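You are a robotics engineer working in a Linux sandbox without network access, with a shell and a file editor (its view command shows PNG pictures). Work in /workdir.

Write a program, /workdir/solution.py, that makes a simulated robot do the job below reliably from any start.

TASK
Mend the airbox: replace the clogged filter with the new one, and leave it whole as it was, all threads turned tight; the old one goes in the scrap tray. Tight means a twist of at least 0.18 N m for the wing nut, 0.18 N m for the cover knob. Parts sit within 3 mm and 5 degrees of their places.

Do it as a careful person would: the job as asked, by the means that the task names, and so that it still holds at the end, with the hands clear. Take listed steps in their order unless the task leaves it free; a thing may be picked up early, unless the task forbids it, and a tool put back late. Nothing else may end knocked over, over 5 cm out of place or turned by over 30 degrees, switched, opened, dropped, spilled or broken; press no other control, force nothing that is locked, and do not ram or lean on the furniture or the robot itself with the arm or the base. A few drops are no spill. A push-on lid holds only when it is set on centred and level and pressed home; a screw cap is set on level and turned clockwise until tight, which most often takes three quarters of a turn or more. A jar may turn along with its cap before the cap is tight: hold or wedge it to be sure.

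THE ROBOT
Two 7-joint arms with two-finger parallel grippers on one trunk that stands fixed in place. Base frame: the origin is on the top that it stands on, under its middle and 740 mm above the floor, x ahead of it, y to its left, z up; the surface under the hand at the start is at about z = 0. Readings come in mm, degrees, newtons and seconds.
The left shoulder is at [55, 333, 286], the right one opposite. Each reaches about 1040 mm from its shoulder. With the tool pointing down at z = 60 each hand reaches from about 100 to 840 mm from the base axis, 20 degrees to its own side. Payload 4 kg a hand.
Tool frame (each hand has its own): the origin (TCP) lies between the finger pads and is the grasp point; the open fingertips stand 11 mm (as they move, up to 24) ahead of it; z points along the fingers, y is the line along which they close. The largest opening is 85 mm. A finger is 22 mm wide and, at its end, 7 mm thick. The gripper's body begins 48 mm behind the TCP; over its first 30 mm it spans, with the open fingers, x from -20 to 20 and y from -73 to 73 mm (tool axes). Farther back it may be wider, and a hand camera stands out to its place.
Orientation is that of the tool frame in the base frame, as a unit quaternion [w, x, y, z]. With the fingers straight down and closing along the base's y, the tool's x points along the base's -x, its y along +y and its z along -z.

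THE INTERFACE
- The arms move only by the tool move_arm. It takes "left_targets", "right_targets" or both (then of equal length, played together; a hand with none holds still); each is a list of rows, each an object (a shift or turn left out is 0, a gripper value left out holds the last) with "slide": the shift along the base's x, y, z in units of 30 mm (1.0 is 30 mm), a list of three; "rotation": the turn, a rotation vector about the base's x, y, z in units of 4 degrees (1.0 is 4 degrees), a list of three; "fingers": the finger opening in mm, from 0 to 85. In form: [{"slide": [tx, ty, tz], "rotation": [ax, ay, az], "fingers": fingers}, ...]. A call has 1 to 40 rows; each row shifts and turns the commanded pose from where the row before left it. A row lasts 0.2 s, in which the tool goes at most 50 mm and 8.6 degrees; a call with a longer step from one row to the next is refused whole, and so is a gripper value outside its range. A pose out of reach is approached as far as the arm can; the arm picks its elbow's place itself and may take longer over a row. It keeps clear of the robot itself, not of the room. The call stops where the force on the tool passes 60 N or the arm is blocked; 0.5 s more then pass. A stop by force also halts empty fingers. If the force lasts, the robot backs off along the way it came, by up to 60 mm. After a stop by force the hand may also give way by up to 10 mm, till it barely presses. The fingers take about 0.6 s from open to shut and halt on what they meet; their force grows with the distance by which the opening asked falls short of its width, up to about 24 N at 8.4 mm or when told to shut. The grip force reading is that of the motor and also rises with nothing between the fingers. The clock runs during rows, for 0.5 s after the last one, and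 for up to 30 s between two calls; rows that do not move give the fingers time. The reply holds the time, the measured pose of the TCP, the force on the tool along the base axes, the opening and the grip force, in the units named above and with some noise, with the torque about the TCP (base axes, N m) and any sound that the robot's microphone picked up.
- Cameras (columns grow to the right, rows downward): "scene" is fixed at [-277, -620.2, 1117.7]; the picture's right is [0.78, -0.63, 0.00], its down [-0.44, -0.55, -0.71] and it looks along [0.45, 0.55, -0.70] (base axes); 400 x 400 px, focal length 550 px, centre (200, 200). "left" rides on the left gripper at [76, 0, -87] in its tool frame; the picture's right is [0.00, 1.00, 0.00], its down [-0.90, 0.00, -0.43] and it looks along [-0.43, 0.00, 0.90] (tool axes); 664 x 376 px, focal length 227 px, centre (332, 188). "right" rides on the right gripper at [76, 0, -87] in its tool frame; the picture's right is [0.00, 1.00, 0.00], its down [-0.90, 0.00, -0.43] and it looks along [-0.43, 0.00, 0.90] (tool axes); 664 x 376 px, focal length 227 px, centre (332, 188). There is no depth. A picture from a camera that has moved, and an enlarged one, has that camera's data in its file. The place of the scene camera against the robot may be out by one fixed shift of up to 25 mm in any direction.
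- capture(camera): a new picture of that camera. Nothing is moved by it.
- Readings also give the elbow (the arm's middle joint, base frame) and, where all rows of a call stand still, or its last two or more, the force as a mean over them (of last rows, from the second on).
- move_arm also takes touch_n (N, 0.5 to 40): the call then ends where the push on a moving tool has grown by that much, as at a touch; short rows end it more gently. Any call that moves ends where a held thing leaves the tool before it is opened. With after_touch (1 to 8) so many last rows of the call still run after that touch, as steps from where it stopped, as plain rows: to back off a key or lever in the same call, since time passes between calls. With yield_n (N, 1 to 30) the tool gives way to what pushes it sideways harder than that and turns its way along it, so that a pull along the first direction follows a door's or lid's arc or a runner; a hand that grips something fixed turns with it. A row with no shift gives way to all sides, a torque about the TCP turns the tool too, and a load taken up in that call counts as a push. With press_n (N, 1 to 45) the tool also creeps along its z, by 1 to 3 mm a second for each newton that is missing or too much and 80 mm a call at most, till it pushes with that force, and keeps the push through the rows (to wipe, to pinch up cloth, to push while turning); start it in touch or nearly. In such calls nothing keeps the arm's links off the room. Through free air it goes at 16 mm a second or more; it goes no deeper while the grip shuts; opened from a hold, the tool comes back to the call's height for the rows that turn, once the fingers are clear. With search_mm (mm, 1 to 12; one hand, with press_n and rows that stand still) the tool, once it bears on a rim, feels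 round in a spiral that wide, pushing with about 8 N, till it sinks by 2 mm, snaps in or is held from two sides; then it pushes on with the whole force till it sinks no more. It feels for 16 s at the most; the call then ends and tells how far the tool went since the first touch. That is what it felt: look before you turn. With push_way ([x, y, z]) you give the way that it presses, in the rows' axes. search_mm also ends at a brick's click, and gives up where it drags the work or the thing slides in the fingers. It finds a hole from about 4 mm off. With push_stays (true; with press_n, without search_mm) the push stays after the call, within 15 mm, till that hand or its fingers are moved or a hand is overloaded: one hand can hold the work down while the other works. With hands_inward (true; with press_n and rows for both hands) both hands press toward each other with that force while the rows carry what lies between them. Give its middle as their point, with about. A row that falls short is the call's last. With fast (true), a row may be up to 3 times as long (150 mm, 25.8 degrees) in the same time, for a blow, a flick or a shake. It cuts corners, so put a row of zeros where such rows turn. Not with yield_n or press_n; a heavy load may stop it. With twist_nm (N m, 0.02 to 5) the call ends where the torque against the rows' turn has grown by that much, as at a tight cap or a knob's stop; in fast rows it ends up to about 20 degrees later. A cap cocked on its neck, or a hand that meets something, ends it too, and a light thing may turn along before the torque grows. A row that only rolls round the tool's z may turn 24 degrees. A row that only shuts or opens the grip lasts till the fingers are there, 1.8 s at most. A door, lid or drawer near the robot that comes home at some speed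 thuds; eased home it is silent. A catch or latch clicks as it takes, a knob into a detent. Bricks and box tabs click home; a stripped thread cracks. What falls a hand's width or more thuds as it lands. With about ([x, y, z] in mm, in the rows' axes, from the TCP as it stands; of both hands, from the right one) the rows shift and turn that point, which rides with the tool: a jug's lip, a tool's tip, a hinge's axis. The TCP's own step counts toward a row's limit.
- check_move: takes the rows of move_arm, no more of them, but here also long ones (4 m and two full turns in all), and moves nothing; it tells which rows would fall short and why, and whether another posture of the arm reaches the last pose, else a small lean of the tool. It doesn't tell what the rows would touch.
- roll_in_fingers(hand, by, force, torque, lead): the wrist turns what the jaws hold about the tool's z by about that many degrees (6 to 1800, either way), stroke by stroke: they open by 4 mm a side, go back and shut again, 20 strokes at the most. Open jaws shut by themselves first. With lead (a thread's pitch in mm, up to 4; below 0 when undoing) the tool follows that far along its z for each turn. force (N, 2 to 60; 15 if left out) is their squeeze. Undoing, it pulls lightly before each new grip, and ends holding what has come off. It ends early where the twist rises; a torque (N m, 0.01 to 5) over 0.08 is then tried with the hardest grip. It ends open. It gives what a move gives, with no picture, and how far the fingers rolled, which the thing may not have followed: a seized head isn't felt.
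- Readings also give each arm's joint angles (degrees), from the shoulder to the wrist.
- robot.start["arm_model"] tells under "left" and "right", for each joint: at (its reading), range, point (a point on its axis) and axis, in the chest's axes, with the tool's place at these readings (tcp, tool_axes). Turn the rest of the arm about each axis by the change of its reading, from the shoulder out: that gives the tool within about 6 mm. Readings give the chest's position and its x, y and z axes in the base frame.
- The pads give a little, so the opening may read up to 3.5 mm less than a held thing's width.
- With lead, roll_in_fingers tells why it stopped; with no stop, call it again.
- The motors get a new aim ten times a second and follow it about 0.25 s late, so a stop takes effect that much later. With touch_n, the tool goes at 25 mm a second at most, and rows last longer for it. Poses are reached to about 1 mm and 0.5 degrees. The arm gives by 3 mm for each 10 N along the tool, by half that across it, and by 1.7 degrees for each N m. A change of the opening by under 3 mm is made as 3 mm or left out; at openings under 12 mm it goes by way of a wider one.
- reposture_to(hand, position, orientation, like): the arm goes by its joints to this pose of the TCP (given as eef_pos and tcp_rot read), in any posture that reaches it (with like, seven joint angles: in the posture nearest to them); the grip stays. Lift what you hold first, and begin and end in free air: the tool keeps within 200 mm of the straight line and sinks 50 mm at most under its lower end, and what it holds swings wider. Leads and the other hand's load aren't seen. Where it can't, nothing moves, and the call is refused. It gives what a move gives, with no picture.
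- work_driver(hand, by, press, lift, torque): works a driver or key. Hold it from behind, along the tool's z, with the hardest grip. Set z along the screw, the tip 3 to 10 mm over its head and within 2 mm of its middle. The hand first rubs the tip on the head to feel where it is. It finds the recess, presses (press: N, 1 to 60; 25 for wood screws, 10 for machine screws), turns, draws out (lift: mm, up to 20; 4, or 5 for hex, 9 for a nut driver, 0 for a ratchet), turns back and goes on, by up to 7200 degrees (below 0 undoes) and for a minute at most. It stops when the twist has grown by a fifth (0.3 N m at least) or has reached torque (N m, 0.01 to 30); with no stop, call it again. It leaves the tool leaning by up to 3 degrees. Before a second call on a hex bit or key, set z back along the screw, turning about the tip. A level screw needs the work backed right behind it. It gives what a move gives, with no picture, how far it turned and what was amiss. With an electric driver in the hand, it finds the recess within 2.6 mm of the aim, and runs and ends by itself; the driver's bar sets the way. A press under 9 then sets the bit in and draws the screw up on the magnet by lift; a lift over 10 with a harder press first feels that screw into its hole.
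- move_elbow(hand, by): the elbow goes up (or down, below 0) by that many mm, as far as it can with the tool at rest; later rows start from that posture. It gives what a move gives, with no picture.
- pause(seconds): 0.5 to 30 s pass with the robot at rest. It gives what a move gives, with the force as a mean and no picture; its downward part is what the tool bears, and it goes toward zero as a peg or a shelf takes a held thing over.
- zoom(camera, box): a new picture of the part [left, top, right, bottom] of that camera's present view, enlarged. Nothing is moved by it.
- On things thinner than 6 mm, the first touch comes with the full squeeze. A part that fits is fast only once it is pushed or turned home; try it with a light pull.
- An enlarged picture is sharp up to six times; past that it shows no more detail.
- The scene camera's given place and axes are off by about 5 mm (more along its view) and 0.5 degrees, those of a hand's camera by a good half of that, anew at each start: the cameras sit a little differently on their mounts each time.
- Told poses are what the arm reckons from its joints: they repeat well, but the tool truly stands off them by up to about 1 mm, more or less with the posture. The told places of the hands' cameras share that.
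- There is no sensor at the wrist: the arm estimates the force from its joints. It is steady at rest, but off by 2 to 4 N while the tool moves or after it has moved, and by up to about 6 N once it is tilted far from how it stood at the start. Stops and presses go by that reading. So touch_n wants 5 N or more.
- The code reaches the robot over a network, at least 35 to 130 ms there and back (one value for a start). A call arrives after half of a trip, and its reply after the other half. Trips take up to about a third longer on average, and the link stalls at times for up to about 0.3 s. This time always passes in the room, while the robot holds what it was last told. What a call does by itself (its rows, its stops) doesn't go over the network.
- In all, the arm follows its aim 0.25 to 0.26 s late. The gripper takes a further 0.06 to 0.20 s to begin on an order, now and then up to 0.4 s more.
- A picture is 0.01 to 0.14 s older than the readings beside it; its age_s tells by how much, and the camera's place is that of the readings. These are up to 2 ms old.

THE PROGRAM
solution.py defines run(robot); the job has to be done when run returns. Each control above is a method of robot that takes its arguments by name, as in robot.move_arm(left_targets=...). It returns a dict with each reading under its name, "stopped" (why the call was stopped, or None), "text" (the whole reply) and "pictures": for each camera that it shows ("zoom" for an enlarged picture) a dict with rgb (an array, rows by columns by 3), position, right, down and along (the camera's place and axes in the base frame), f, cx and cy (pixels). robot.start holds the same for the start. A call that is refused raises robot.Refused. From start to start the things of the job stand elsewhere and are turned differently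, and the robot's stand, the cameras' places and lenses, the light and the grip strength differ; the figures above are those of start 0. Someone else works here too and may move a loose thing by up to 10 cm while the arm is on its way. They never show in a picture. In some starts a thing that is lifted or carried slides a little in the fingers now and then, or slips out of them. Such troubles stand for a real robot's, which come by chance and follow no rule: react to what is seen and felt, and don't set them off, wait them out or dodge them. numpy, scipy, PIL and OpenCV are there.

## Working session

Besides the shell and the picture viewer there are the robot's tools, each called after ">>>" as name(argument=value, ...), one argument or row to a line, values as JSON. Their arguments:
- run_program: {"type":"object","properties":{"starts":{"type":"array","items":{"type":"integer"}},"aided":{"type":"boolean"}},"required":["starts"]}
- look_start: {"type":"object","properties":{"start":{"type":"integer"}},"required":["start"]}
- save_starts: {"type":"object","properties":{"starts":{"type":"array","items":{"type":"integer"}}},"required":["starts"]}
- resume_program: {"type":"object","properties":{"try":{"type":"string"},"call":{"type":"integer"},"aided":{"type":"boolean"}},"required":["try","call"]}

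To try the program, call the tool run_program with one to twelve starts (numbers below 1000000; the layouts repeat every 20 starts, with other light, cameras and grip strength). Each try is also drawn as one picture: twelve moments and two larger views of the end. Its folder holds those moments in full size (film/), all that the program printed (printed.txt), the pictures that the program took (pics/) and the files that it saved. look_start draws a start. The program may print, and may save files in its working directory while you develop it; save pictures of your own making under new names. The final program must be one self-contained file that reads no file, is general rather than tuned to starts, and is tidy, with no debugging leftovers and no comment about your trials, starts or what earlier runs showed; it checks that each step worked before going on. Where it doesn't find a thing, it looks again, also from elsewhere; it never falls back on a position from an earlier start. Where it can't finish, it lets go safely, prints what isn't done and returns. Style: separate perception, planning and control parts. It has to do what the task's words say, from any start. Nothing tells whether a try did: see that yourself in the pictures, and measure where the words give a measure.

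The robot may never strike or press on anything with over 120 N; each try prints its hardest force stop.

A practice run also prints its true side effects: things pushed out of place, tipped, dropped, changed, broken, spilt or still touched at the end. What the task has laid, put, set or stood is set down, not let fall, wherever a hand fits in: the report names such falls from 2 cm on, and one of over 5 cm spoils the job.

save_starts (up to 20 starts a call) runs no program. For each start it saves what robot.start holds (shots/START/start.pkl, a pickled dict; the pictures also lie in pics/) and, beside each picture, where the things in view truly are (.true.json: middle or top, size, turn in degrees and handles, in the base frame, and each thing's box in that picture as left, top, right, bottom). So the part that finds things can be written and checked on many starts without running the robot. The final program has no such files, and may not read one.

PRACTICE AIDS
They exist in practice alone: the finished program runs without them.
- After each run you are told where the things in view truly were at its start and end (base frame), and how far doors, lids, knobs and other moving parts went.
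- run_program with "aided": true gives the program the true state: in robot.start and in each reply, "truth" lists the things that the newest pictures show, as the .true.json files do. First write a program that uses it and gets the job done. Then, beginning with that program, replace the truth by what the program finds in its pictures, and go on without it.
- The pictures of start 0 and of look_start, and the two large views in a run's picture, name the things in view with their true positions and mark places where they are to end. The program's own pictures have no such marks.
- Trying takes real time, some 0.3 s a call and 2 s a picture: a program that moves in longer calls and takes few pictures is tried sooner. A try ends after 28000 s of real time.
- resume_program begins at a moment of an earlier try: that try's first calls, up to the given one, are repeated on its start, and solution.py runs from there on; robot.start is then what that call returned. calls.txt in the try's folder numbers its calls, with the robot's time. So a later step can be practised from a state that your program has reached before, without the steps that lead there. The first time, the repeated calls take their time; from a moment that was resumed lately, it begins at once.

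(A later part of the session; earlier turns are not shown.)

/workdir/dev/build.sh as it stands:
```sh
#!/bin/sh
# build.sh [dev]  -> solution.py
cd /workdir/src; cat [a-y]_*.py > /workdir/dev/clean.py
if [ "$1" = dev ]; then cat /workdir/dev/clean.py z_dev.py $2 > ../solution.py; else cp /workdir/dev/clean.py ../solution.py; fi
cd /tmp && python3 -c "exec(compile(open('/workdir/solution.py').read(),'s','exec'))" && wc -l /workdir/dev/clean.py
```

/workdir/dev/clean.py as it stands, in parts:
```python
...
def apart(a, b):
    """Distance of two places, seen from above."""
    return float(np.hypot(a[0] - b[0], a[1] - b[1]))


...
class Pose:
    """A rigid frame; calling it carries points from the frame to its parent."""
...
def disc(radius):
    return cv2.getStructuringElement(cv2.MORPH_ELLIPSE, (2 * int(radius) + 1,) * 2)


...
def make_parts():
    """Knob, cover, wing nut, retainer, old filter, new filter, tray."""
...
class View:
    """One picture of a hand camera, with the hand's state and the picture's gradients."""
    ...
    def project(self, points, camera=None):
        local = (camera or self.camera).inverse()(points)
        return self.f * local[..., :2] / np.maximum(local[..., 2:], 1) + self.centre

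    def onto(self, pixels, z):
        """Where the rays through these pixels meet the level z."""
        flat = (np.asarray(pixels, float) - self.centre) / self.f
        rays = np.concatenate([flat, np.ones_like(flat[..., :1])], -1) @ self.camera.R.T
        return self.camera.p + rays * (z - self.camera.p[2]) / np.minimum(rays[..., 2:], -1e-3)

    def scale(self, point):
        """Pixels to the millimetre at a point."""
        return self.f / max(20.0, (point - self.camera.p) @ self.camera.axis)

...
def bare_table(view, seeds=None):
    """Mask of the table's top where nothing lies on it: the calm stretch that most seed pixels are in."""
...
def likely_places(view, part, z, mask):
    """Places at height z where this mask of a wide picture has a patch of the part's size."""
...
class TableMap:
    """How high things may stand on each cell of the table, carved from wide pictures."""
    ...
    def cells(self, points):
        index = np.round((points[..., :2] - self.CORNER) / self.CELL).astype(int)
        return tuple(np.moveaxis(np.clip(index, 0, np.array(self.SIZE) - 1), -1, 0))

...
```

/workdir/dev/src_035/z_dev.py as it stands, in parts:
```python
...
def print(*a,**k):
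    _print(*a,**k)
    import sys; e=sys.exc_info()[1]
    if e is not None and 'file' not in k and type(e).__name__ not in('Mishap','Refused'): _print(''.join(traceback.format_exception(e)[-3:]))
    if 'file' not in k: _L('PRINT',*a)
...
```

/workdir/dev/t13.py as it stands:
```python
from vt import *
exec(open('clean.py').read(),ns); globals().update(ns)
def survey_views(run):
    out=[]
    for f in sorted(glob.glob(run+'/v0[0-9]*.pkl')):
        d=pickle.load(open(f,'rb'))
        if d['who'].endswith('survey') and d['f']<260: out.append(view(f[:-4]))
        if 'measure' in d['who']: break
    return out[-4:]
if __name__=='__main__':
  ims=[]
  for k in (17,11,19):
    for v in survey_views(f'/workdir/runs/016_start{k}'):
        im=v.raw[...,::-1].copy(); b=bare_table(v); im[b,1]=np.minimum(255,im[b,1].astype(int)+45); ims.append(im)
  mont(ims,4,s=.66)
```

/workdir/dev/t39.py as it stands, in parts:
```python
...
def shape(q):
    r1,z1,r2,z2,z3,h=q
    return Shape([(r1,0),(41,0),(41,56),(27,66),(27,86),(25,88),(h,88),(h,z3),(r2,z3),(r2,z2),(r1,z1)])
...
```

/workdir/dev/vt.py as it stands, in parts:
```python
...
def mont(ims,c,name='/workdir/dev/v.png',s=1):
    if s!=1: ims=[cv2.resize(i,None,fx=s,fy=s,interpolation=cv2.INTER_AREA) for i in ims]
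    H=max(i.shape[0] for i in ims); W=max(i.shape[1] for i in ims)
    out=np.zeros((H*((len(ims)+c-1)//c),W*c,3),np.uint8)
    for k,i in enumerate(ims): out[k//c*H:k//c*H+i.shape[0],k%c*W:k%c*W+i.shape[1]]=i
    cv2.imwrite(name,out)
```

>>> run_program(
  starts=[182,183,184,185,186,187,188,189,191,193,197,199],
)

```text
start 182: the program ran to its end; ended at 1087 s after 660 calls; force stops 0; side effects: none; picture: runs/039_start182/film.png
truly, at the start (base frame, mm): new filter middle [306.0, -39.0, 25.0], turned -51.0 degrees; airbox cover middle [200.0, -50.0, 80.0], turned -90.0 degrees; cover knob middle [200.0, -50.0, 136.0], turned -90.0 degrees; scrap tray top [320.0, -430.0, 4.0], turned -90.0 degrees; oil bottle middle [620.0, -530.0, 102.0], turned -80.0 degrees; scrap tray middle [320.0, -430.0, 15.0], turned -90.0 degrees; leaflet middle [545.0, 149.0, 133.0], turned -79.0 degrees; ball bearing middle [240.0, -290.0, 7.0], turned -85.0 degrees
truly, at the end (base frame, mm): new filter middle [200.0, -50.0, 61.0], turned 72.0 degrees; airbox cover middle [200.0, -50.0, 80.0], turned -90.0 degrees; cover knob middle [200.0, -50.0, 136.0], turned -98.0 degrees; clogged filter middle [322.0, -429.0, 29.0], turned 150.0 degrees; scrap tray top [320.0, -430.0, 4.0], turned -90.0 degrees; scrap tray middle [320.0, -430.0, 15.0], turned -90.0 degrees; ball bearing middle [240.0, -290.0, 7.0], turned -85.0 degrees
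The wing nut holds 0.53 N m.
The cover knob holds 0.60 N m.
The airbox is mended.

start 183: the program ran to its end; ended at 1091 s after 659 calls; force stops 0; side effects: none; picture: runs/039_start183/film.png
truly, at the start (base frame, mm): new filter middle [320.0, 273.0, 25.0], turned 65.0 degrees; airbox cover middle [200.0, 100.0, 80.0], turned -90.0 degrees; cover knob middle [200.0, 100.0, 136.0], turned -90.0 degrees; scrap tray top [320.0, -280.0, 4.0], turned -90.0 degrees; leaflet middle [557.0, 80.0, 133.0], turned -94.0 degrees; ball bearing middle [240.0, -140.0, 7.0], turned -85.0 degrees; scrap tray middle [320.0, -280.0, 15.0], turned -90.0 degrees
truly, at the end (base frame, mm): new filter middle [201.0, 100.0, 61.0], turned 78.0 degrees; airbox cover middle [200.0, 99.0, 80.0], turned -90.0 degrees; cover knob middle [200.0, 100.0, 136.0], turned -128.0 degrees; clogged filter middle [321.0, -279.0, 29.0], turned 75.0 degrees; scrap tray top [320.0, -280.0, 4.0], turned -90.0 degrees; scrap tray middle [320.0, -280.0, 15.0], turned -90.0 degrees
The wing nut holds 0.69 N m.
The cover knob holds 0.35 N m.
The airbox is mended.

start 184: the program ran to its end; ended at 1104 s after 674 calls; force stops 0; side effects: none; picture: runs/039_start184/film.png
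truly, at the start (base frame, mm): new filter middle [331.0, 351.0, 25.0], turned -113.0 degrees; airbox cover middle [200.0, 150.0, 80.0], turned -90.0 degrees; cover knob middle [200.0, 150.0, 136.0], turned -90.0 degrees; scrap tray top [320.0, -230.0, 4.0], turned -90.0 degrees; ball bearing middle [240.0, -90.0, 7.0], turned -85.0 degrees; leaflet middle [577.0, 367.0, 133.0], turned -86.0 degrees; scrap tray middle [320.0, -230.0, 15.0], turned -90.0 degrees
truly, at the end (base frame, mm): new filter middle [200.0, 150.0, 61.0], turned -84.0 degrees; airbox cover middle [200.0, 151.0, 80.0], turned -90.0 degrees; cover knob middle [200.0, 150.0, 136.0], turned -103.0 degrees; clogged filter middle [322.0, -228.0, 29.0], turned 180.0 degrees; scrap tray top [320.0, -230.0, 4.0], turned -90.0 degrees; oil bottle middle [620.0, -330.0, 102.0], turned -80.0 degrees; scrap tray middle [320.0, -230.0, 15.0], turned -90.0 degrees
The wing nut holds 0.53 N m.
The cover knob holds 0.55 N m.
The airbox is mended.

start 185: the program ran to its end; ended at 1167 s after 686 calls; force stops 0; side effects: none; picture: runs/039_start185/film.png
truly, at the start (base frame, mm): new filter middle [243.0, 462.0, 25.0], turned 7.0 degrees; airbox cover middle [250.0, 150.0, 80.0], turned -90.0 degrees; cover knob middle [250.0, 150.0, 136.0], turned -90.0 degrees; scrap tray top [370.0, -230.0, 4.0], turned -90.0 degrees; ball bearing middle [290.0, -90.0, 7.0], turned -85.0 degrees; leaflet middle [516.0, 349.0, 133.0], turned -100.0 degrees; scrap tray middle [370.0, -230.0, 15.0], turned -90.0 degrees; spray can middle [690.0, 650.0, 98.0], turned -100.0 degrees
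truly, at the end (base frame, mm): new filter middle [250.0, 150.0, 61.0], turned 91.0 degrees; airbox cover middle [251.0, 150.0, 80.0], turned -90.0 degrees; cover knob middle [250.0, 150.0, 136.0], turned 99.0 degrees; clogged filter middle [370.0, -229.0, 29.0], turned -165.0 degrees; scrap tray top [370.0, -230.0, 4.0], turned -90.0 degrees; scrap tray middle [370.0, -230.0, 15.0], turned -90.0 degrees
The wing nut holds 0.54 N m.
The cover knob holds 0.55 N m.
The airbox is mended.

start 186: the program ran to its end; ended at 1478 s after 939 calls; force stops 0; side effects: none; picture: runs/039_start186/film.png
truly, at the start (base frame, mm): new filter middle [362.0, 444.0, 25.0], turned 11.0 degrees; airbox cover middle [283.0, 212.0, 80.0], turned -135.0 degrees; cover knob middle [283.0, 212.0, 136.0], turned -135.0 degrees; scrap tray top [99.0, -141.0, 4.0], turned -135.0 degrees; leaflet middle [592.0, 156.0, 133.0], turned -147.0 degrees; ball bearing middle [141.0, 14.0, 7.0], turned -130.0 degrees; scrap tray middle [99.0, -141.0, 15.0], turned -135.0 degrees
truly, at the end (base frame, mm): new filter middle [283.0, 212.0, 61.0], turned 123.0 degrees; filter retainer middle [408.0, 40.0, 7.0], turned 133.0 degrees; airbox cover middle [340.0, -69.0, 44.0], turned -135.0 degrees; wing nut middle [221.0, -50.0, 10.0], turned -15.0 degrees; cover knob middle [280.0, 31.0, 12.0], turned -133.0 degrees; clogged filter middle [99.0, -142.0, 29.0], turned 135.0 degrees; scrap tray top [99.0, -141.0, 4.0], turned -135.0 degrees; oil bottle middle [240.0, -424.0, 102.0], turned -125.0 degrees
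put on the retainer: it slipped out of the fingers
put on the retainer: it is nowhere to be seen
put on the retainer: it is nowhere to be seen
put on the retainer: it is nowhere to be seen
put on the retainer: it is nowhere to be seen
put on the retainer: it is nowhere to be seen
put on the retainer: it is nowhere to be seen
put on the retainer: it is nowhere to be seen
put on the retainer: it is nowhere to be seen
put on the retainer: it is nowhere to be seen
Not done: put on the retainer; put on the wing nut; put on the cover; put on the cover knob; see that the clogged filter is still in the tray

start 187: the program ran to its end; ended at 1207 s after 681 calls; force stops 0; side effects: none; picture: runs/039_start187/film.png
truly, at the start (base frame, mm): new filter middle [258.0, 256.0, 25.0], turned 24.0 degrees; airbox cover middle [200.0, -50.0, 80.0], turned -90.0 degrees; cover knob middle [200.0, -50.0, 136.0], turned -90.0 degrees; scrap tray top [320.0, -430.0, 4.0], turned -90.0 degrees; leaflet middle [544.0, 134.0, 133.0], turned -78.0 degrees; oil bottle middle [620.0, -530.0, 102.0], turned -80.0 degrees; scrap tray middle [320.0, -430.0, 15.0], turned -90.0 degrees; ball bearing middle [240.0, -290.0, 7.0], turned -85.0 degrees
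truly, at the end (base frame, mm): new filter middle [199.0, -50.0, 61.0], turned 31.0 degrees; airbox cover middle [201.0, -49.0, 80.0], turned -91.0 degrees; cover knob middle [200.0, -50.0, 136.0], turned -52.0 degrees; clogged filter middle [321.0, -433.0, 29.0], turned 46.0 degrees; scrap tray top [320.0, -430.0, 4.0], turned -90.0 degrees; scrap tray middle [320.0, -430.0, 15.0], turned -90.0 degrees; ball bearing middle [240.0, -290.0, 7.0], turned -85.0 degrees
take off the retainer: it slipped out of the fingers
put the clogged filter in the scrap tray: it slipped out of the fingers
The wing nut holds 0.56 N m.
The cover knob holds 0.75 N m.
The airbox is mended.

start 188: the program ran to its end; ended at 1146 s after 690 calls; force stops 0; side effects: none; picture: runs/039_start188/film.png
truly, at the start (base frame, mm): new filter middle [221.0, 322.0, 25.0], turned 12.0 degrees; airbox cover middle [200.0, -50.0, 80.0], turned -90.0 degrees; cover knob middle [200.0, -50.0, 136.0], turned -90.0 degrees; scrap tray top [320.0, -430.0, 4.0], turned -90.0 degrees; leaflet middle [507.0, 62.0, 133.0], turned -70.0 degrees; ball bearing middle [240.0, -290.0, 7.0], turned -85.0 degrees; scrap tray middle [320.0, -430.0, 15.0], turned -90.0 degrees; oil bottle middle [620.0, -530.0, 102.0], turned -80.0 degrees
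truly, at the end (base frame, mm): new filter middle [200.0, -50.0, 61.0], turned 76.0 degrees; airbox cover middle [200.0, -50.0, 80.0], turned -90.0 degrees; cover knob middle [200.0, -50.0, 136.0], turned -130.0 degrees; clogged filter middle [325.0, -401.0, 29.0], turned 45.0 degrees; scrap tray top [320.0, -430.0, 4.0], turned -90.0 degrees; scrap tray middle [320.0, -430.0, 15.0], turned -90.0 degrees; ball bearing middle [240.0, -290.0, 7.0], turned -85.0 degrees
The wing nut holds 0.57 N m.
The cover knob holds 0.45 N m.
The airbox is mended.

start 189: the program ran to its end; ended at 1060 s after 649 calls; force stops 0; side effects: none; picture: runs/039_start189/film.png
truly, at the start (base frame, mm): new filter middle [224.0, 262.0, 25.0], turned -89.0 degrees; airbox cover middle [200.0, 0.0, 80.0], turned -90.0 degrees; cover knob middle [200.0, 0.0, 136.0], turned -90.0 degrees; scrap tray top [320.0, -380.0, 4.0], turned -90.0 degrees; leaflet middle [491.0, 137.0, 133.0], turned -95.0 degrees; ball bearing middle [240.0, -240.0, 7.0], turned -85.0 degrees; scrap tray middle [320.0, -380.0, 15.0], turned -90.0 degrees; oil bottle middle [620.0, -480.0, 102.0], turned -80.0 degrees
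truly, at the end (base frame, mm): new filter middle [200.0, 1.0, 61.0], turned -37.0 degrees; airbox cover middle [200.0, 1.0, 80.0], turned -90.0 degrees; cover knob middle [200.0, 0.0, 136.0], turned -115.0 degrees; clogged filter middle [323.0, -379.0, 29.0], turned 150.0 degrees; scrap tray top [320.0, -380.0, 4.0], turned -90.0 degrees; scrap tray middle [320.0, -380.0, 15.0], turned -90.0 degrees; ball bearing middle [240.0, -240.0, 7.0], turned -85.0 degrees
The wing nut holds 0.44 N m.
The cover knob holds 0.57 N m.
The airbox is mended.

start 191: the program ran to its end; ended at 1245 s after 744 calls; force stops 0; side effects: none; picture: runs/039_start191/film.png
truly, at the start (base frame, mm): new filter middle [234.0, 430.0, 25.0], turned 173.0 degrees; airbox cover middle [250.0, 150.0, 80.0], turned -90.0 degrees; cover knob middle [250.0, 150.0, 136.0], turned -90.0 degrees; scrap tray top [370.0, -230.0, 4.0], turned -90.0 degrees; leaflet middle [511.0, 365.0, 133.0], turned -93.0 degrees; spray can middle [690.0, 650.0, 98.0], turned -100.0 degrees; ball bearing middle [290.0, -90.0, 7.0], turned -85.0 degrees
truly, at the end (base frame, mm): new filter middle [250.0, 150.0, 61.0], turned -178.0 degrees; airbox cover middle [250.0, 150.0, 80.0], turned -91.0 degrees; cover knob middle [250.0, 150.0, 136.0], turned -123.0 degrees; clogged filter middle [370.0, -228.0, 29.0], turned -165.0 degrees; scrap tray top [370.0, -230.0, 4.0], turned -90.0 degrees; scrap tray middle [370.0, -230.0, 15.0], turned -90.0 degrees; leaflet middle [511.0, 365.0, 133.0], turned -93.0 degrees
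take off the wing nut: it slipped out of the fingers
put on the retainer: it slipped out of the fingers
The wing nut holds 0.72 N m.
The cover knob holds 0.54 N m.
The airbox is mended.

start 193: the program ran to its end; ended at 1114 s after 676 calls; force stops 0; side effects: none; picture: runs/039_start193/film.png
truly, at the start (base frame, mm): new filter middle [357.0, 177.0, 25.0], turned -155.0 degrees; airbox cover middle [250.0, 150.0, 80.0], turned -90.0 degrees; cover knob middle [250.0, 150.0, 136.0], turned -90.0 degrees; scrap tray top [370.0, -230.0, 4.0], turned -90.0 degrees; leaflet middle [586.0, 350.0, 133.0], turned -111.0 degrees; ball bearing middle [290.0, -90.0, 7.0], turned -85.0 degrees; scrap tray middle [370.0, -230.0, 15.0], turned -90.0 degrees
truly, at the end (base frame, mm): new filter middle [250.0, 150.0, 61.0], turned -146.0 degrees; airbox cover middle [250.0, 150.0, 80.0], turned -90.0 degrees; cover knob middle [250.0, 150.0, 136.0], turned -123.0 degrees; clogged filter middle [372.0, -227.0, 29.0], turned -164.0 degrees; scrap tray top [370.0, -230.0, 4.0], turned -90.0 degrees; scrap tray middle [370.0, -230.0, 15.0], turned -90.0 degrees
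The wing nut holds 0.62 N m.
The cover knob holds 0.59 N m.
The airbox is mended.

start 197: the program ran to its end; ended at 1145 s after 696 calls; force stops 0; side effects: none; picture: runs/039_start197/film.png
truly, at the start (base frame, mm): new filter middle [491.0, 378.0, 25.0], turned -119.0 degrees; airbox cover middle [283.0, 212.0, 80.0], turned -135.0 degrees; cover knob middle [283.0, 212.0, 136.0], turned -135.0 degrees; scrap tray top [99.0, -141.0, 4.0], turned -135.0 degrees; leaflet middle [496.0, 39.0, 133.0], turned -151.0 degrees; ball bearing middle [141.0, 14.0, 7.0], turned -130.0 degrees
truly, at the end (base frame, mm): new filter middle [283.0, 212.0, 61.0], turned -126.0 degrees; airbox cover middle [283.0, 212.0, 80.0], turned -139.0 degrees; cover knob middle [283.0, 212.0, 136.0], turned -163.0 degrees; clogged filter middle [100.0, -138.0, 29.0], turned 139.0 degrees; scrap tray top [99.0, -141.0, 4.0], turned -135.0 degrees; oil bottle middle [240.0, -424.0, 102.0], turned -125.0 degrees
The wing nut holds 0.72 N m.
The cover knob holds 0.60 N m.
The airbox is mended.

start 199: the program ran to its end; ended at 1171 s after 689 calls; force stops 0; side effects: none; picture: runs/039_start199/film.png
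truly, at the start (base frame, mm): new filter middle [328.0, 445.0, 25.0], turned 108.0 degrees; airbox cover middle [200.0, 100.0, 80.0], turned -90.0 degrees; cover knob middle [200.0, 100.0, 136.0], turned -90.0 degrees; scrap tray top [320.0, -280.0, 4.0], turned -90.0 degrees; leaflet middle [459.0, 162.0, 133.0], turned -74.0 degrees; ball bearing middle [240.0, -140.0, 7.0], turned -85.0 degrees; spray can middle [640.0, 600.0, 98.0], turned -100.0 degrees; scrap tray middle [320.0, -280.0, 15.0], turned -90.0 degrees
truly, at the end (base frame, mm): new filter middle [201.0, 100.0, 61.0], turned -179.0 degrees; airbox cover middle [199.0, 100.0, 80.0], turned -90.0 degrees; cover knob middle [200.0, 100.0, 136.0], turned -129.0 degrees; clogged filter middle [323.0, -280.0, 29.0], turned 75.0 degrees; scrap tray top [320.0, -280.0, 4.0], turned -90.0 degrees; scrap tray middle [320.0, -280.0, 15.0], turned -90.0 degrees; oil bottle middle [620.0, -380.0, 102.0], turned -80.0 degrees
The wing nut holds 0.55 N m.
The cover knob holds 0.40 N m.
The airbox is mended.
```

View /workdir/runs/039_start186/film.png

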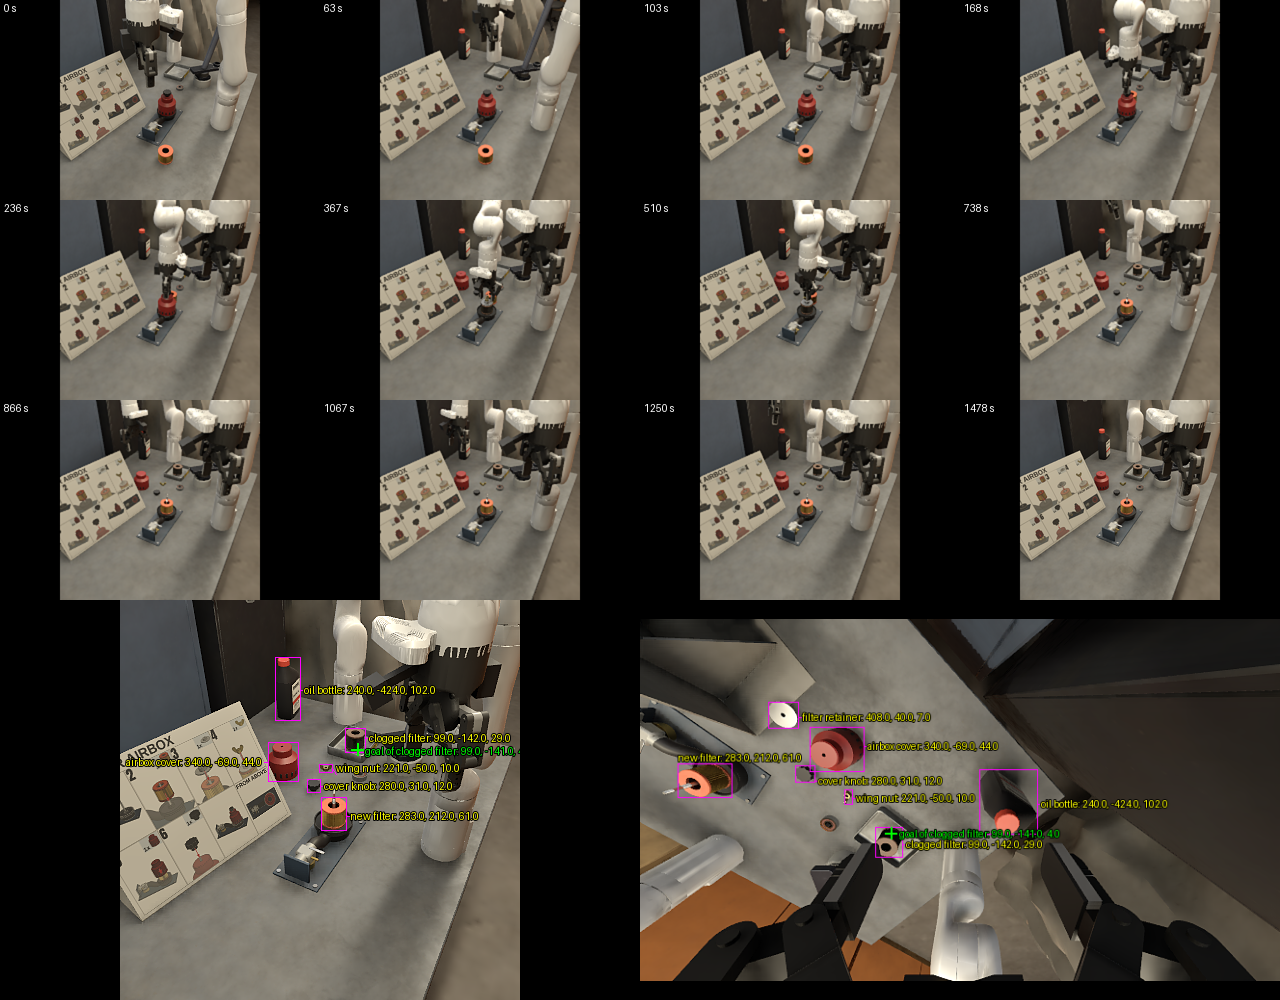

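```bash
cd /workdir && cp solution.py dev/banked_039.py; cp -r src dev/src_039; awk '$1>400' runs/039_start186/calls.txt | awk '{printf "%s:%d:%s ", $1,$2,substr($4,1,1)}' | fold -w 200 | head -14; ls runs/039_start186/pics | sed -n '200,206p'
```

```text
401:678:m 402:680:m 403:681:c 404:681:z 405:682:z 406:684:z 407:686:z 408:690:m 409:693:m 410:693:c 411:693:z 412:695:z 413:696:z 414:698:z 415:699:z 416:700:z 417:702:z 418:704:z 419:708:m 420:708:c 
421:708:z 422:710:z 423:711:z 424:713:z 425:714:z 426:716:z 427:717:z 428:720:m 429:720:c 430:720:z 431:722:z 432:724:z 433:725:z 434:727:z 435:731:m 436:734:m 437:735:c 438:735:z 439:736:z 440:738:z 
441:740:z 442:741:z 443:746:m 444:749:m 445:749:c 446:749:z 447:751:z 448:753:m 449:755:r 450:758:m 451:758:c 452:758:z 453:759:z 454:762:m 455:763:m 456:764:m 457:765:m 458:766:m 459:769:r 460:772:m 
461:774:m 462:775:c 463:775:z 464:776:z 465:778:z 466:779:z 467:784:m 468:787:m 469:787:m 470:788:m 471:788:c 472:788:z 473:790:z 474:791:z 475:793:z 476:794:z 477:795:z 478:797:z 479:801:m 480:801:c 
481:801:z 482:803:z 483:804:z 484:805:z 485:807:z 486:808:z 487:811:m 488:811:c 489:811:z 490:812:z 491:814:z 492:815:z 493:817:z 494:821:m 495:824:m 496:824:c 497:824:z 498:826:z 499:827:z 500:829:z 
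501:830:z 502:835:m 503:838:m 504:838:c 505:838:z 506:840:z 507:842:m 508:844:r 509:845:m 510:846:c 511:846:z 512:847:z 513:849:z 514:851:m 515:852:m 516:853:m 517:854:m 518:855:m 519:857:r 520:860:m 
521:862:m 522:863:c 523:863:z 524:864:z 525:866:z 526:867:z 527:872:m 528:874:m 529:874:c 530:875:z 531:876:z 532:878:z 533:879:z 534:881:z 535:885:m 536:885:c 537:885:z 538:887:z 539:888:z 540:890:z 
541:892:z 542:895:m 543:895:c 544:895:z 545:897:z 546:899:z 547:900:z 548:902:z 549:906:m 550:910:m 551:910:c 552:910:z 553:911:z 554:913:z 555:915:z 556:916:z 557:922:m 558:925:m 559:925:c 560:925:z 
561:927:z 562:928:z 563:931:m 564:933:r 565:935:m 566:935:c 567:935:z 568:937:z 569:940:m 570:941:m 571:943:m 572:943:m 573:944:m 574:947:r 575:949:m 576:952:m 577:952:c 578:952:z 579:954:z 580:956:z 
581:957:z 582:962:m 583:965:m 584:965:c 585:965:z 586:967:z 587:968:z 588:970:z 589:971:z 590:973:z 591:978:m 592:978:c 593:978:z 594:979:z 595:981:z 596:983:z 597:984:z 598:987:m 599:987:c 600:987:z 
601:989:z 602:990:z 603:991:z 604:993:z 605:997:m 606:1000:m 607:1000:c 608:1000:z 609:1002:z 610:1003:z 611:1004:z 612:1006:z 613:1010:m 614:1013:m 615:1013:c 616:1013:z 617:1015:z 618:1016:z 619:101
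8:m 620:1020:r 621:1022:m 622:1022:c 623:1022:z 624:1024:z 625:1026:m 626:1027:m 627:1029:m 628:1030:m 629:1031:m 630:1033:r 631:1035:m 632:1038:m 633:1038:c 634:1038:z 635:1039:z 636:1041:z 637:1042:
z 638:1043:z 639:1045:z 640:1049:m 641:1052:m 642:1052:c 643:1052:z 644:1054:z 645:1055:z 646:1056:z 647:1058:z 648:1059:z 649:1064:m 650:1064:c 651:1064:z 652:1066:z 653:1067:z 654:1068:z 655:1069:z 
656:1071:z 657:1072:z 658:1075:m 659:1075:c 660:1075:z 661:1076:z 662:1078:z 663:1079:z 664:1080:z 665:1082:z 666:1086:m 667:1089:m 668:1089:c 669:1089:z 670:1091:z 671:1092:z 672:1093:z 673:1094:z 67
469_zoom.png
470_zoom.json
470_zoom.png
471_zoom.json
471_zoom.png
472_zoom.json
472_zoom.png
```

```bash
cd /workdir && dev/build.sh dev zz_state.txt
```

```text
2121 /workdir/dev/clean.py
```

>>> run_program(
  starts=[186],
  aided=true,
)

```text
start 186: the program ran to its end; ended at 92 s after 51 calls; force stops 0; side effects: none; picture: runs/040_start186/film.png
truly, at the start (base frame, mm): new filter middle [362.0, 444.0, 25.0], turned 11.0 degrees; airbox cover middle [283.0, 212.0, 80.0], turned -135.0 degrees; cover knob middle [283.0, 212.0, 136.0], turned -135.0 degrees; scrap tray top [99.0, -141.0, 4.0], turned -135.0 degrees; leaflet middle [592.0, 156.0, 133.0], turned -147.0 degrees; ball bearing middle [141.0, 14.0, 7.0], turned -130.0 degrees; scrap tray middle [99.0, -141.0, 15.0], turned -135.0 degrees
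truly, at the end (base frame, mm): new filter middle [362.0, 444.0, 25.0], turned 11.0 degrees; airbox cover middle [283.0, 212.0, 80.0], turned -135.0 degrees; cover knob middle [283.0, 212.0, 136.0], turned -135.0 degrees; scrap tray top [99.0, -141.0, 4.0], turned -135.0 degrees; ball bearing middle [141.0, 14.0, 7.0], turned -130.0 degrees; leaflet middle [592.0, 156.0, 133.0], turned -147.0 degrees; scrap tray middle [99.0, -141.0, 15.0], turned -135.0 degrees
```

```bash
cd /workdir/dev && cat > t41.py <<'EOF'
from t13 import *
run='/workdir/runs/040_start186'
st=pickle.load(open(run+'/state.pkl','rb')); h=st['heights']
ims=[]
for v in survey_views(run):
    im=v.raw[...,::-1].copy(); b=bare_table(v); im[b,1]=np.minimum(255,im[b,1].astype(int)+45)
    p=v.project(np.array([408,40,0.])); cv2.circle(im,tuple(np.round(p).astype(int)),8,(0,0,255),1); ims.append(im)
m=cv2.applyColorMap(np.uint8(np.clip(h*0.9+25*(h>0),0,255)),cv2.COLORMAP_TURBO); t=TableMap([])
m=cv2.resize(m,None,fx=4,fy=4,interpolation=cv2.INTER_NEAREST); c=t.cells(np.array([408,40.])); cv2.circle(m,(int(c[1]*4),int(c[0]*4)),21,(255,255,255),1)
m=m[::-1,::-1][:, 150:-150]; ims.append(cv2.resize(m[100:],(664,376+100))[:376]) 
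mont(ims,2,s=.95)
print(h[c[0]-10:c[0]+11:2,c[1]-10:c[1]+11:2].astype(int))
EOF
python3 t41.py
```

```text
[[  0   0   0   0   0   0   0   0   0   0   0]
 [  0   0   0   0   0   0   0   0   0   0   0]
 [  0   0   0   0   0   0   0   0   0   0   0]
 [  0   0   0   0   0   0   0   0   0   0 100]
 [  0   0   0   0   0   0   0   0 130 120 110]
 [  0   0   0   0   0   0   0 160 150 140 120]
 [  0   0   0   0   0 190 180 170 160 150 140]
 [  0   0   0   0 220 210 200 190 170 160 150]
 [  0   0 210 240 230 220 210 200 190 180 170]
 [  0 170 190 260 250 240 220 210 200 190 180]
 [130 150 180 260 250 240 230 220 210 200 190]]
```

View /workdir/dev/v.png

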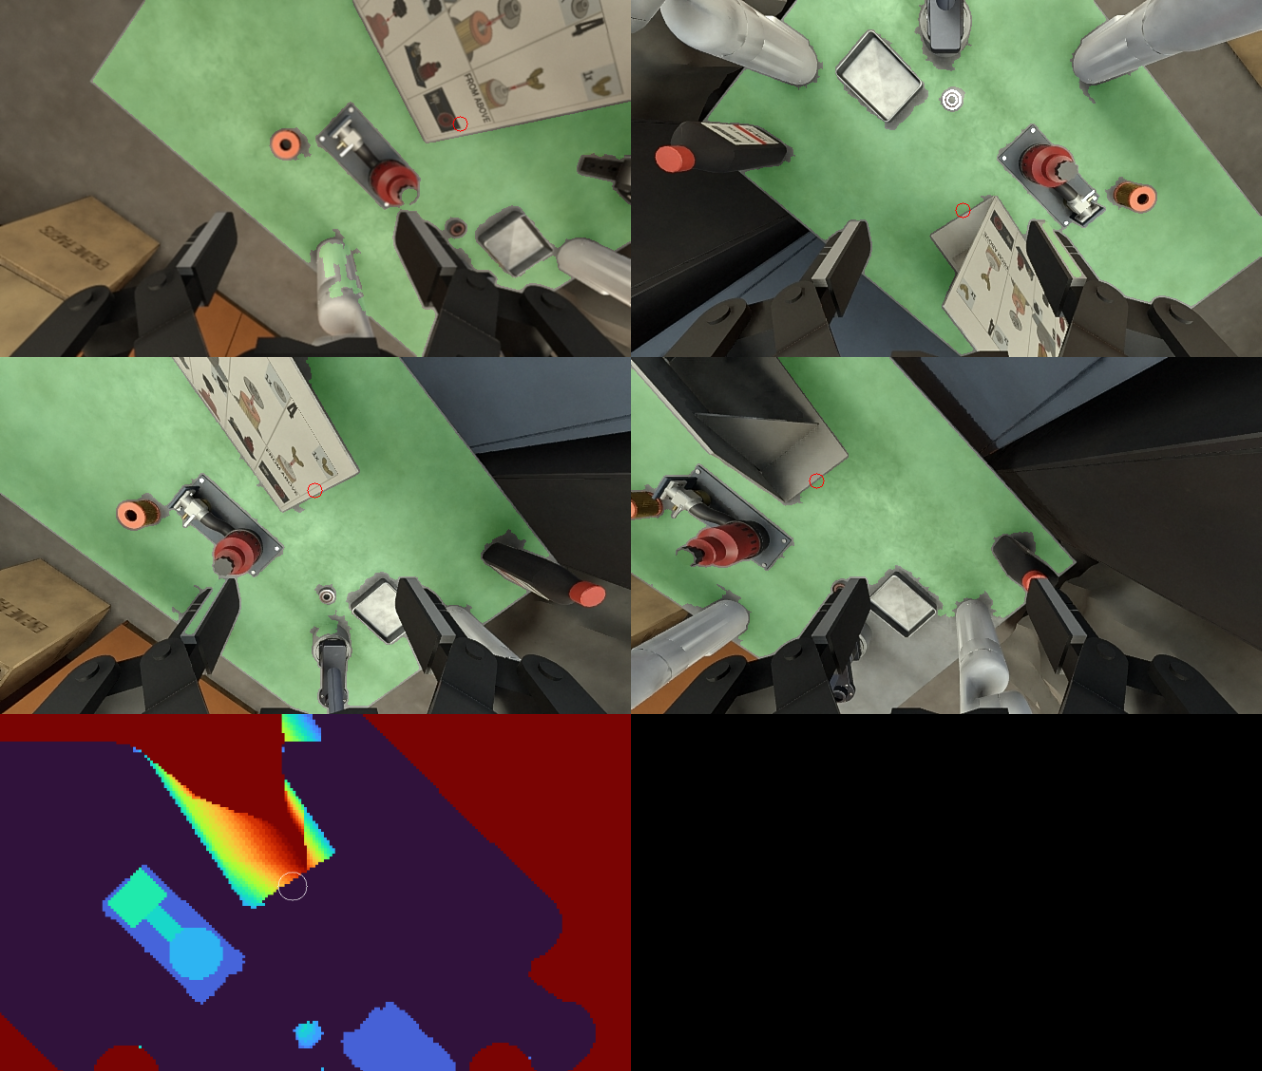

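```bash
cd /workdir/dev && cat > t42.py <<'EOF'
import glob,re,collections,numpy as np
rows=[]; slides=collections.defaultdict(list); carries=collections.Counter()
for f in sorted(glob.glob('/workdir/runs/0[12][0-9]_*/log.txt')+glob.glob('/workdir/runs/03[0-3]_*/log.txt')):
    L=open(f).read().split('\n'); last=None; part=None
    for i,l in enumerate(L):
        m=re.match(r'#\d+ t(\d+) (\w) (\S+) (\d+) \[([^]]*)\] yaw \S+ w (\S+)',l)
        if m:
            p=np.array(m[5].split(),float)
            if m[3].endswith('close>fingers'): last=(int(m[1]),p,float(m[6]))
            if 'left the tool' in l and last: rows.append((f.split('/')[3],round(last[2]),'>'.join(m[3].split('>')[-3:]),int(m[1])-last[0],round(p[2]-last[1][2]),round(np.hypot(*(p-last[1])[:2])),round(p[2])))
print(len(rows))
c=collections.Counter((r[1]//4*4,r[2].split('>')[-1]) for r in rows); print(sorted(c.items()))
for r in rows:
    if 22<=r[1]<=26: print(r[2:],end='; ')
EOF
python3 t42.py
```

```text
57
[((12, 'cross'), 4), ((12, 'move'), 4), ((12, 'rise'), 6), ((12, 'roll'), 4), ((16, 'cross'), 2), ((24, 'cross'), 5), ((24, 'move'), 3), ((24, 'rise'), 9), ((36, 'move'), 1), ((36, 'rise'), 1), ((48, 'cross'), 1), ((52, 'cross'), 3), ((52, 'rise'), 4), ((56, 'cross'), 1), ((56, 'move'), 2), ((56, 'rise'), 7)]
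('take_off>take_from_stud>rise', 3, 58, 0, 174); ('park>travel>move', 12, 156, 251, 270); ('slip_on>feel_down>rise', 14, 249, 248, 278); ('park>travel>move', 7, 58, 156, 173); ('park>travel>move', 8, 59, 262, 174); ('lower_onto>feel_down>rise', 5, 17, 1, 46); ('travel>rise', 3, 63, 0, 91); ('park>travel>cross', 9, 59, 272, 174); ('take_from_stud>lift_off_stud>rise', 3, 59, 0, 174); ('park>travel>cross', 4, 44, 103, 73); ('park>travel>rise', 3, 13, 1, 43); ('slip_on>travel>rise', 3, 115, 1, 145); ('park>travel>cross', 6, 58, 126, 173); ('slip_on>travel>cross', 6, 144, 85, 172); ('slip_on>travel>rise', 3, 117, 1, 146); ('pick_up>take>rise', 1, 12, 0, 41); ('park>travel>cross', 9, 59, 289, 173); 
```

```bash
cd /workdir/dev && sed -n 1,200p ../src/d_view.py | grep -n "def \|class " ; grep -n "def tool_pose" -A6 ../src/a_head.py; grep -n "def disc" -A4 ../src/*.py | head; ls ../runs/039_start186/pics | grep -E "^4[0-9][0-9]_(right|left).png" | tr '\n' ' '; cat ../runs/039_start186/pics/403_right.json | head -c 700
```

```text
7:class View:
10:    def __init__(self, picture, tool, opening, mount, grey):
23:    def project(self, points, camera=None):
27:    def onto(self, pixels, z):
33:    def scale(self, point):
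37:    def shows(self, pixels, margin=3):
41:    def sample(self, image, pixels):
45:    def table_pixels(self):
50:    def coloured(self, colour):
58:    def behind_fingers(self, points):
69:    def contour(self, shape, pose, others=()):
82:    def edges_near(self, pixels, normals, reach):
126:def tool_pose(place, yaw, lean=0.0):
127-    """The fingers point down, turned by yaw and leaning about the line they close along."""
128-    return Pose(place, turn(UP * yaw) @ turn([0, lean, 0]) @ DOWN)
129-
130-
131-def tool_yaw(tool):
132-    return yaw_of(tool.R @ DOWN)
../src/a_head.py:119:def disc(radius):
../src/a_head.py-120-    return cv2.getStructuringElement(cv2.MORPH_ELLIPSE, (2 * int(radius) + 1,) * 2)
../src/a_head.py-121-
../src/a_head.py-122-
../src/a_head.py-123-DOWN = np.diag([-1.0, 1.0, -1.0])
403_right.png 432_right.png 450_right.png 457_right.png 468_right.png 477_right.png 485_right.png 494_right.png {"position": [298.6, 127.4, 236.4], "right": [0.2623, -0.965, 0.0003], "down": [-0.8682, -0.2359, 0.4366], "along": [-0.4212, -0.1148, -0.8997], "f": 227.0, "cx": 332.0, "cy": 188.0, "age_s": 0.114}
```

```bash
cd /workdir/dev && cat > t43.py <<'EOF'
from t13 import *
import json,time
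st=pickle.load(open('/workdir/runs/040_start186/state.pkl','rb'))
P='/workdir/runs/039_start186/pics/'
def jview(name):
    side='left' if 'left' in name else 'right'
    d={k:np.array(v) if isinstance(v,list) else v for k,v in json.load(open(P+name+'.json')).items()}; d['rgb']=cv2.imread(P+name+'.png')[...,::-1].copy()
    Rc=np.column_stack([d['right'],d['down'],d['along']]); Rt=np.column_stack([[0,1,0],[-.903,0,-.43],[-.43,0,.903]])
    R=Rc@Rt.T; tool=Pose(d['position']-R@[76,0,-87],R); m,l,rest,g=st['hands'][side]
    v=View(d,tool,85,Pose(*m),g); v.raw=d['rgb']; return v
if __name__=='__main__':
  part=make_parts()[3]; ims=[]
  names=sorted(os.path.basename(f)[:-4] for f in glob.glob(P+'[45]*_right.png')+glob.glob(P+'[45]*_left.png'))[:6] if (os:=__import__('os')) else 0
  for n in names:
    v=jview(n); cov=(~bare_table(v)).astype(np.uint8); t0=time.time()
    top=cv2.morphologyEx(cov,cv2.MORPH_TOPHAT,disc(1.6*part.shape.bound*v.scale(v.onto(np.array([v.centre]),0)[0])))
    pl=likely_places(v,part,5,top); dt=time.time()-t0
    im=v.raw[...,::-1].copy(); im[top>0,1]=np.minimum(255,im[top>0,1].astype(int)+70)
    for p in pl: cv2.circle(im,tuple(np.round(v.project(p)).astype(int)),5,(0,0,255),1)
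    print(n,len(pl),'%.2fs'%dt,sorted(round(apart(p,np.array([408,40]))) for p in pl)[:3]); ims.append(im)
  mont(ims,2,s=.9)
EOF
python3 t43.py
```

```text
403_right 11 0.04s [129, 162, 206]
432_right 6 0.05s [104, 139, 181]
450_right 12 0.02s [22, 96, 109]
457_right 19 0.02s [22, 82, 98]
468_right 24 0.02s [21, 72, 87]
477_right 15 0.01s [102, 111, 133]
```

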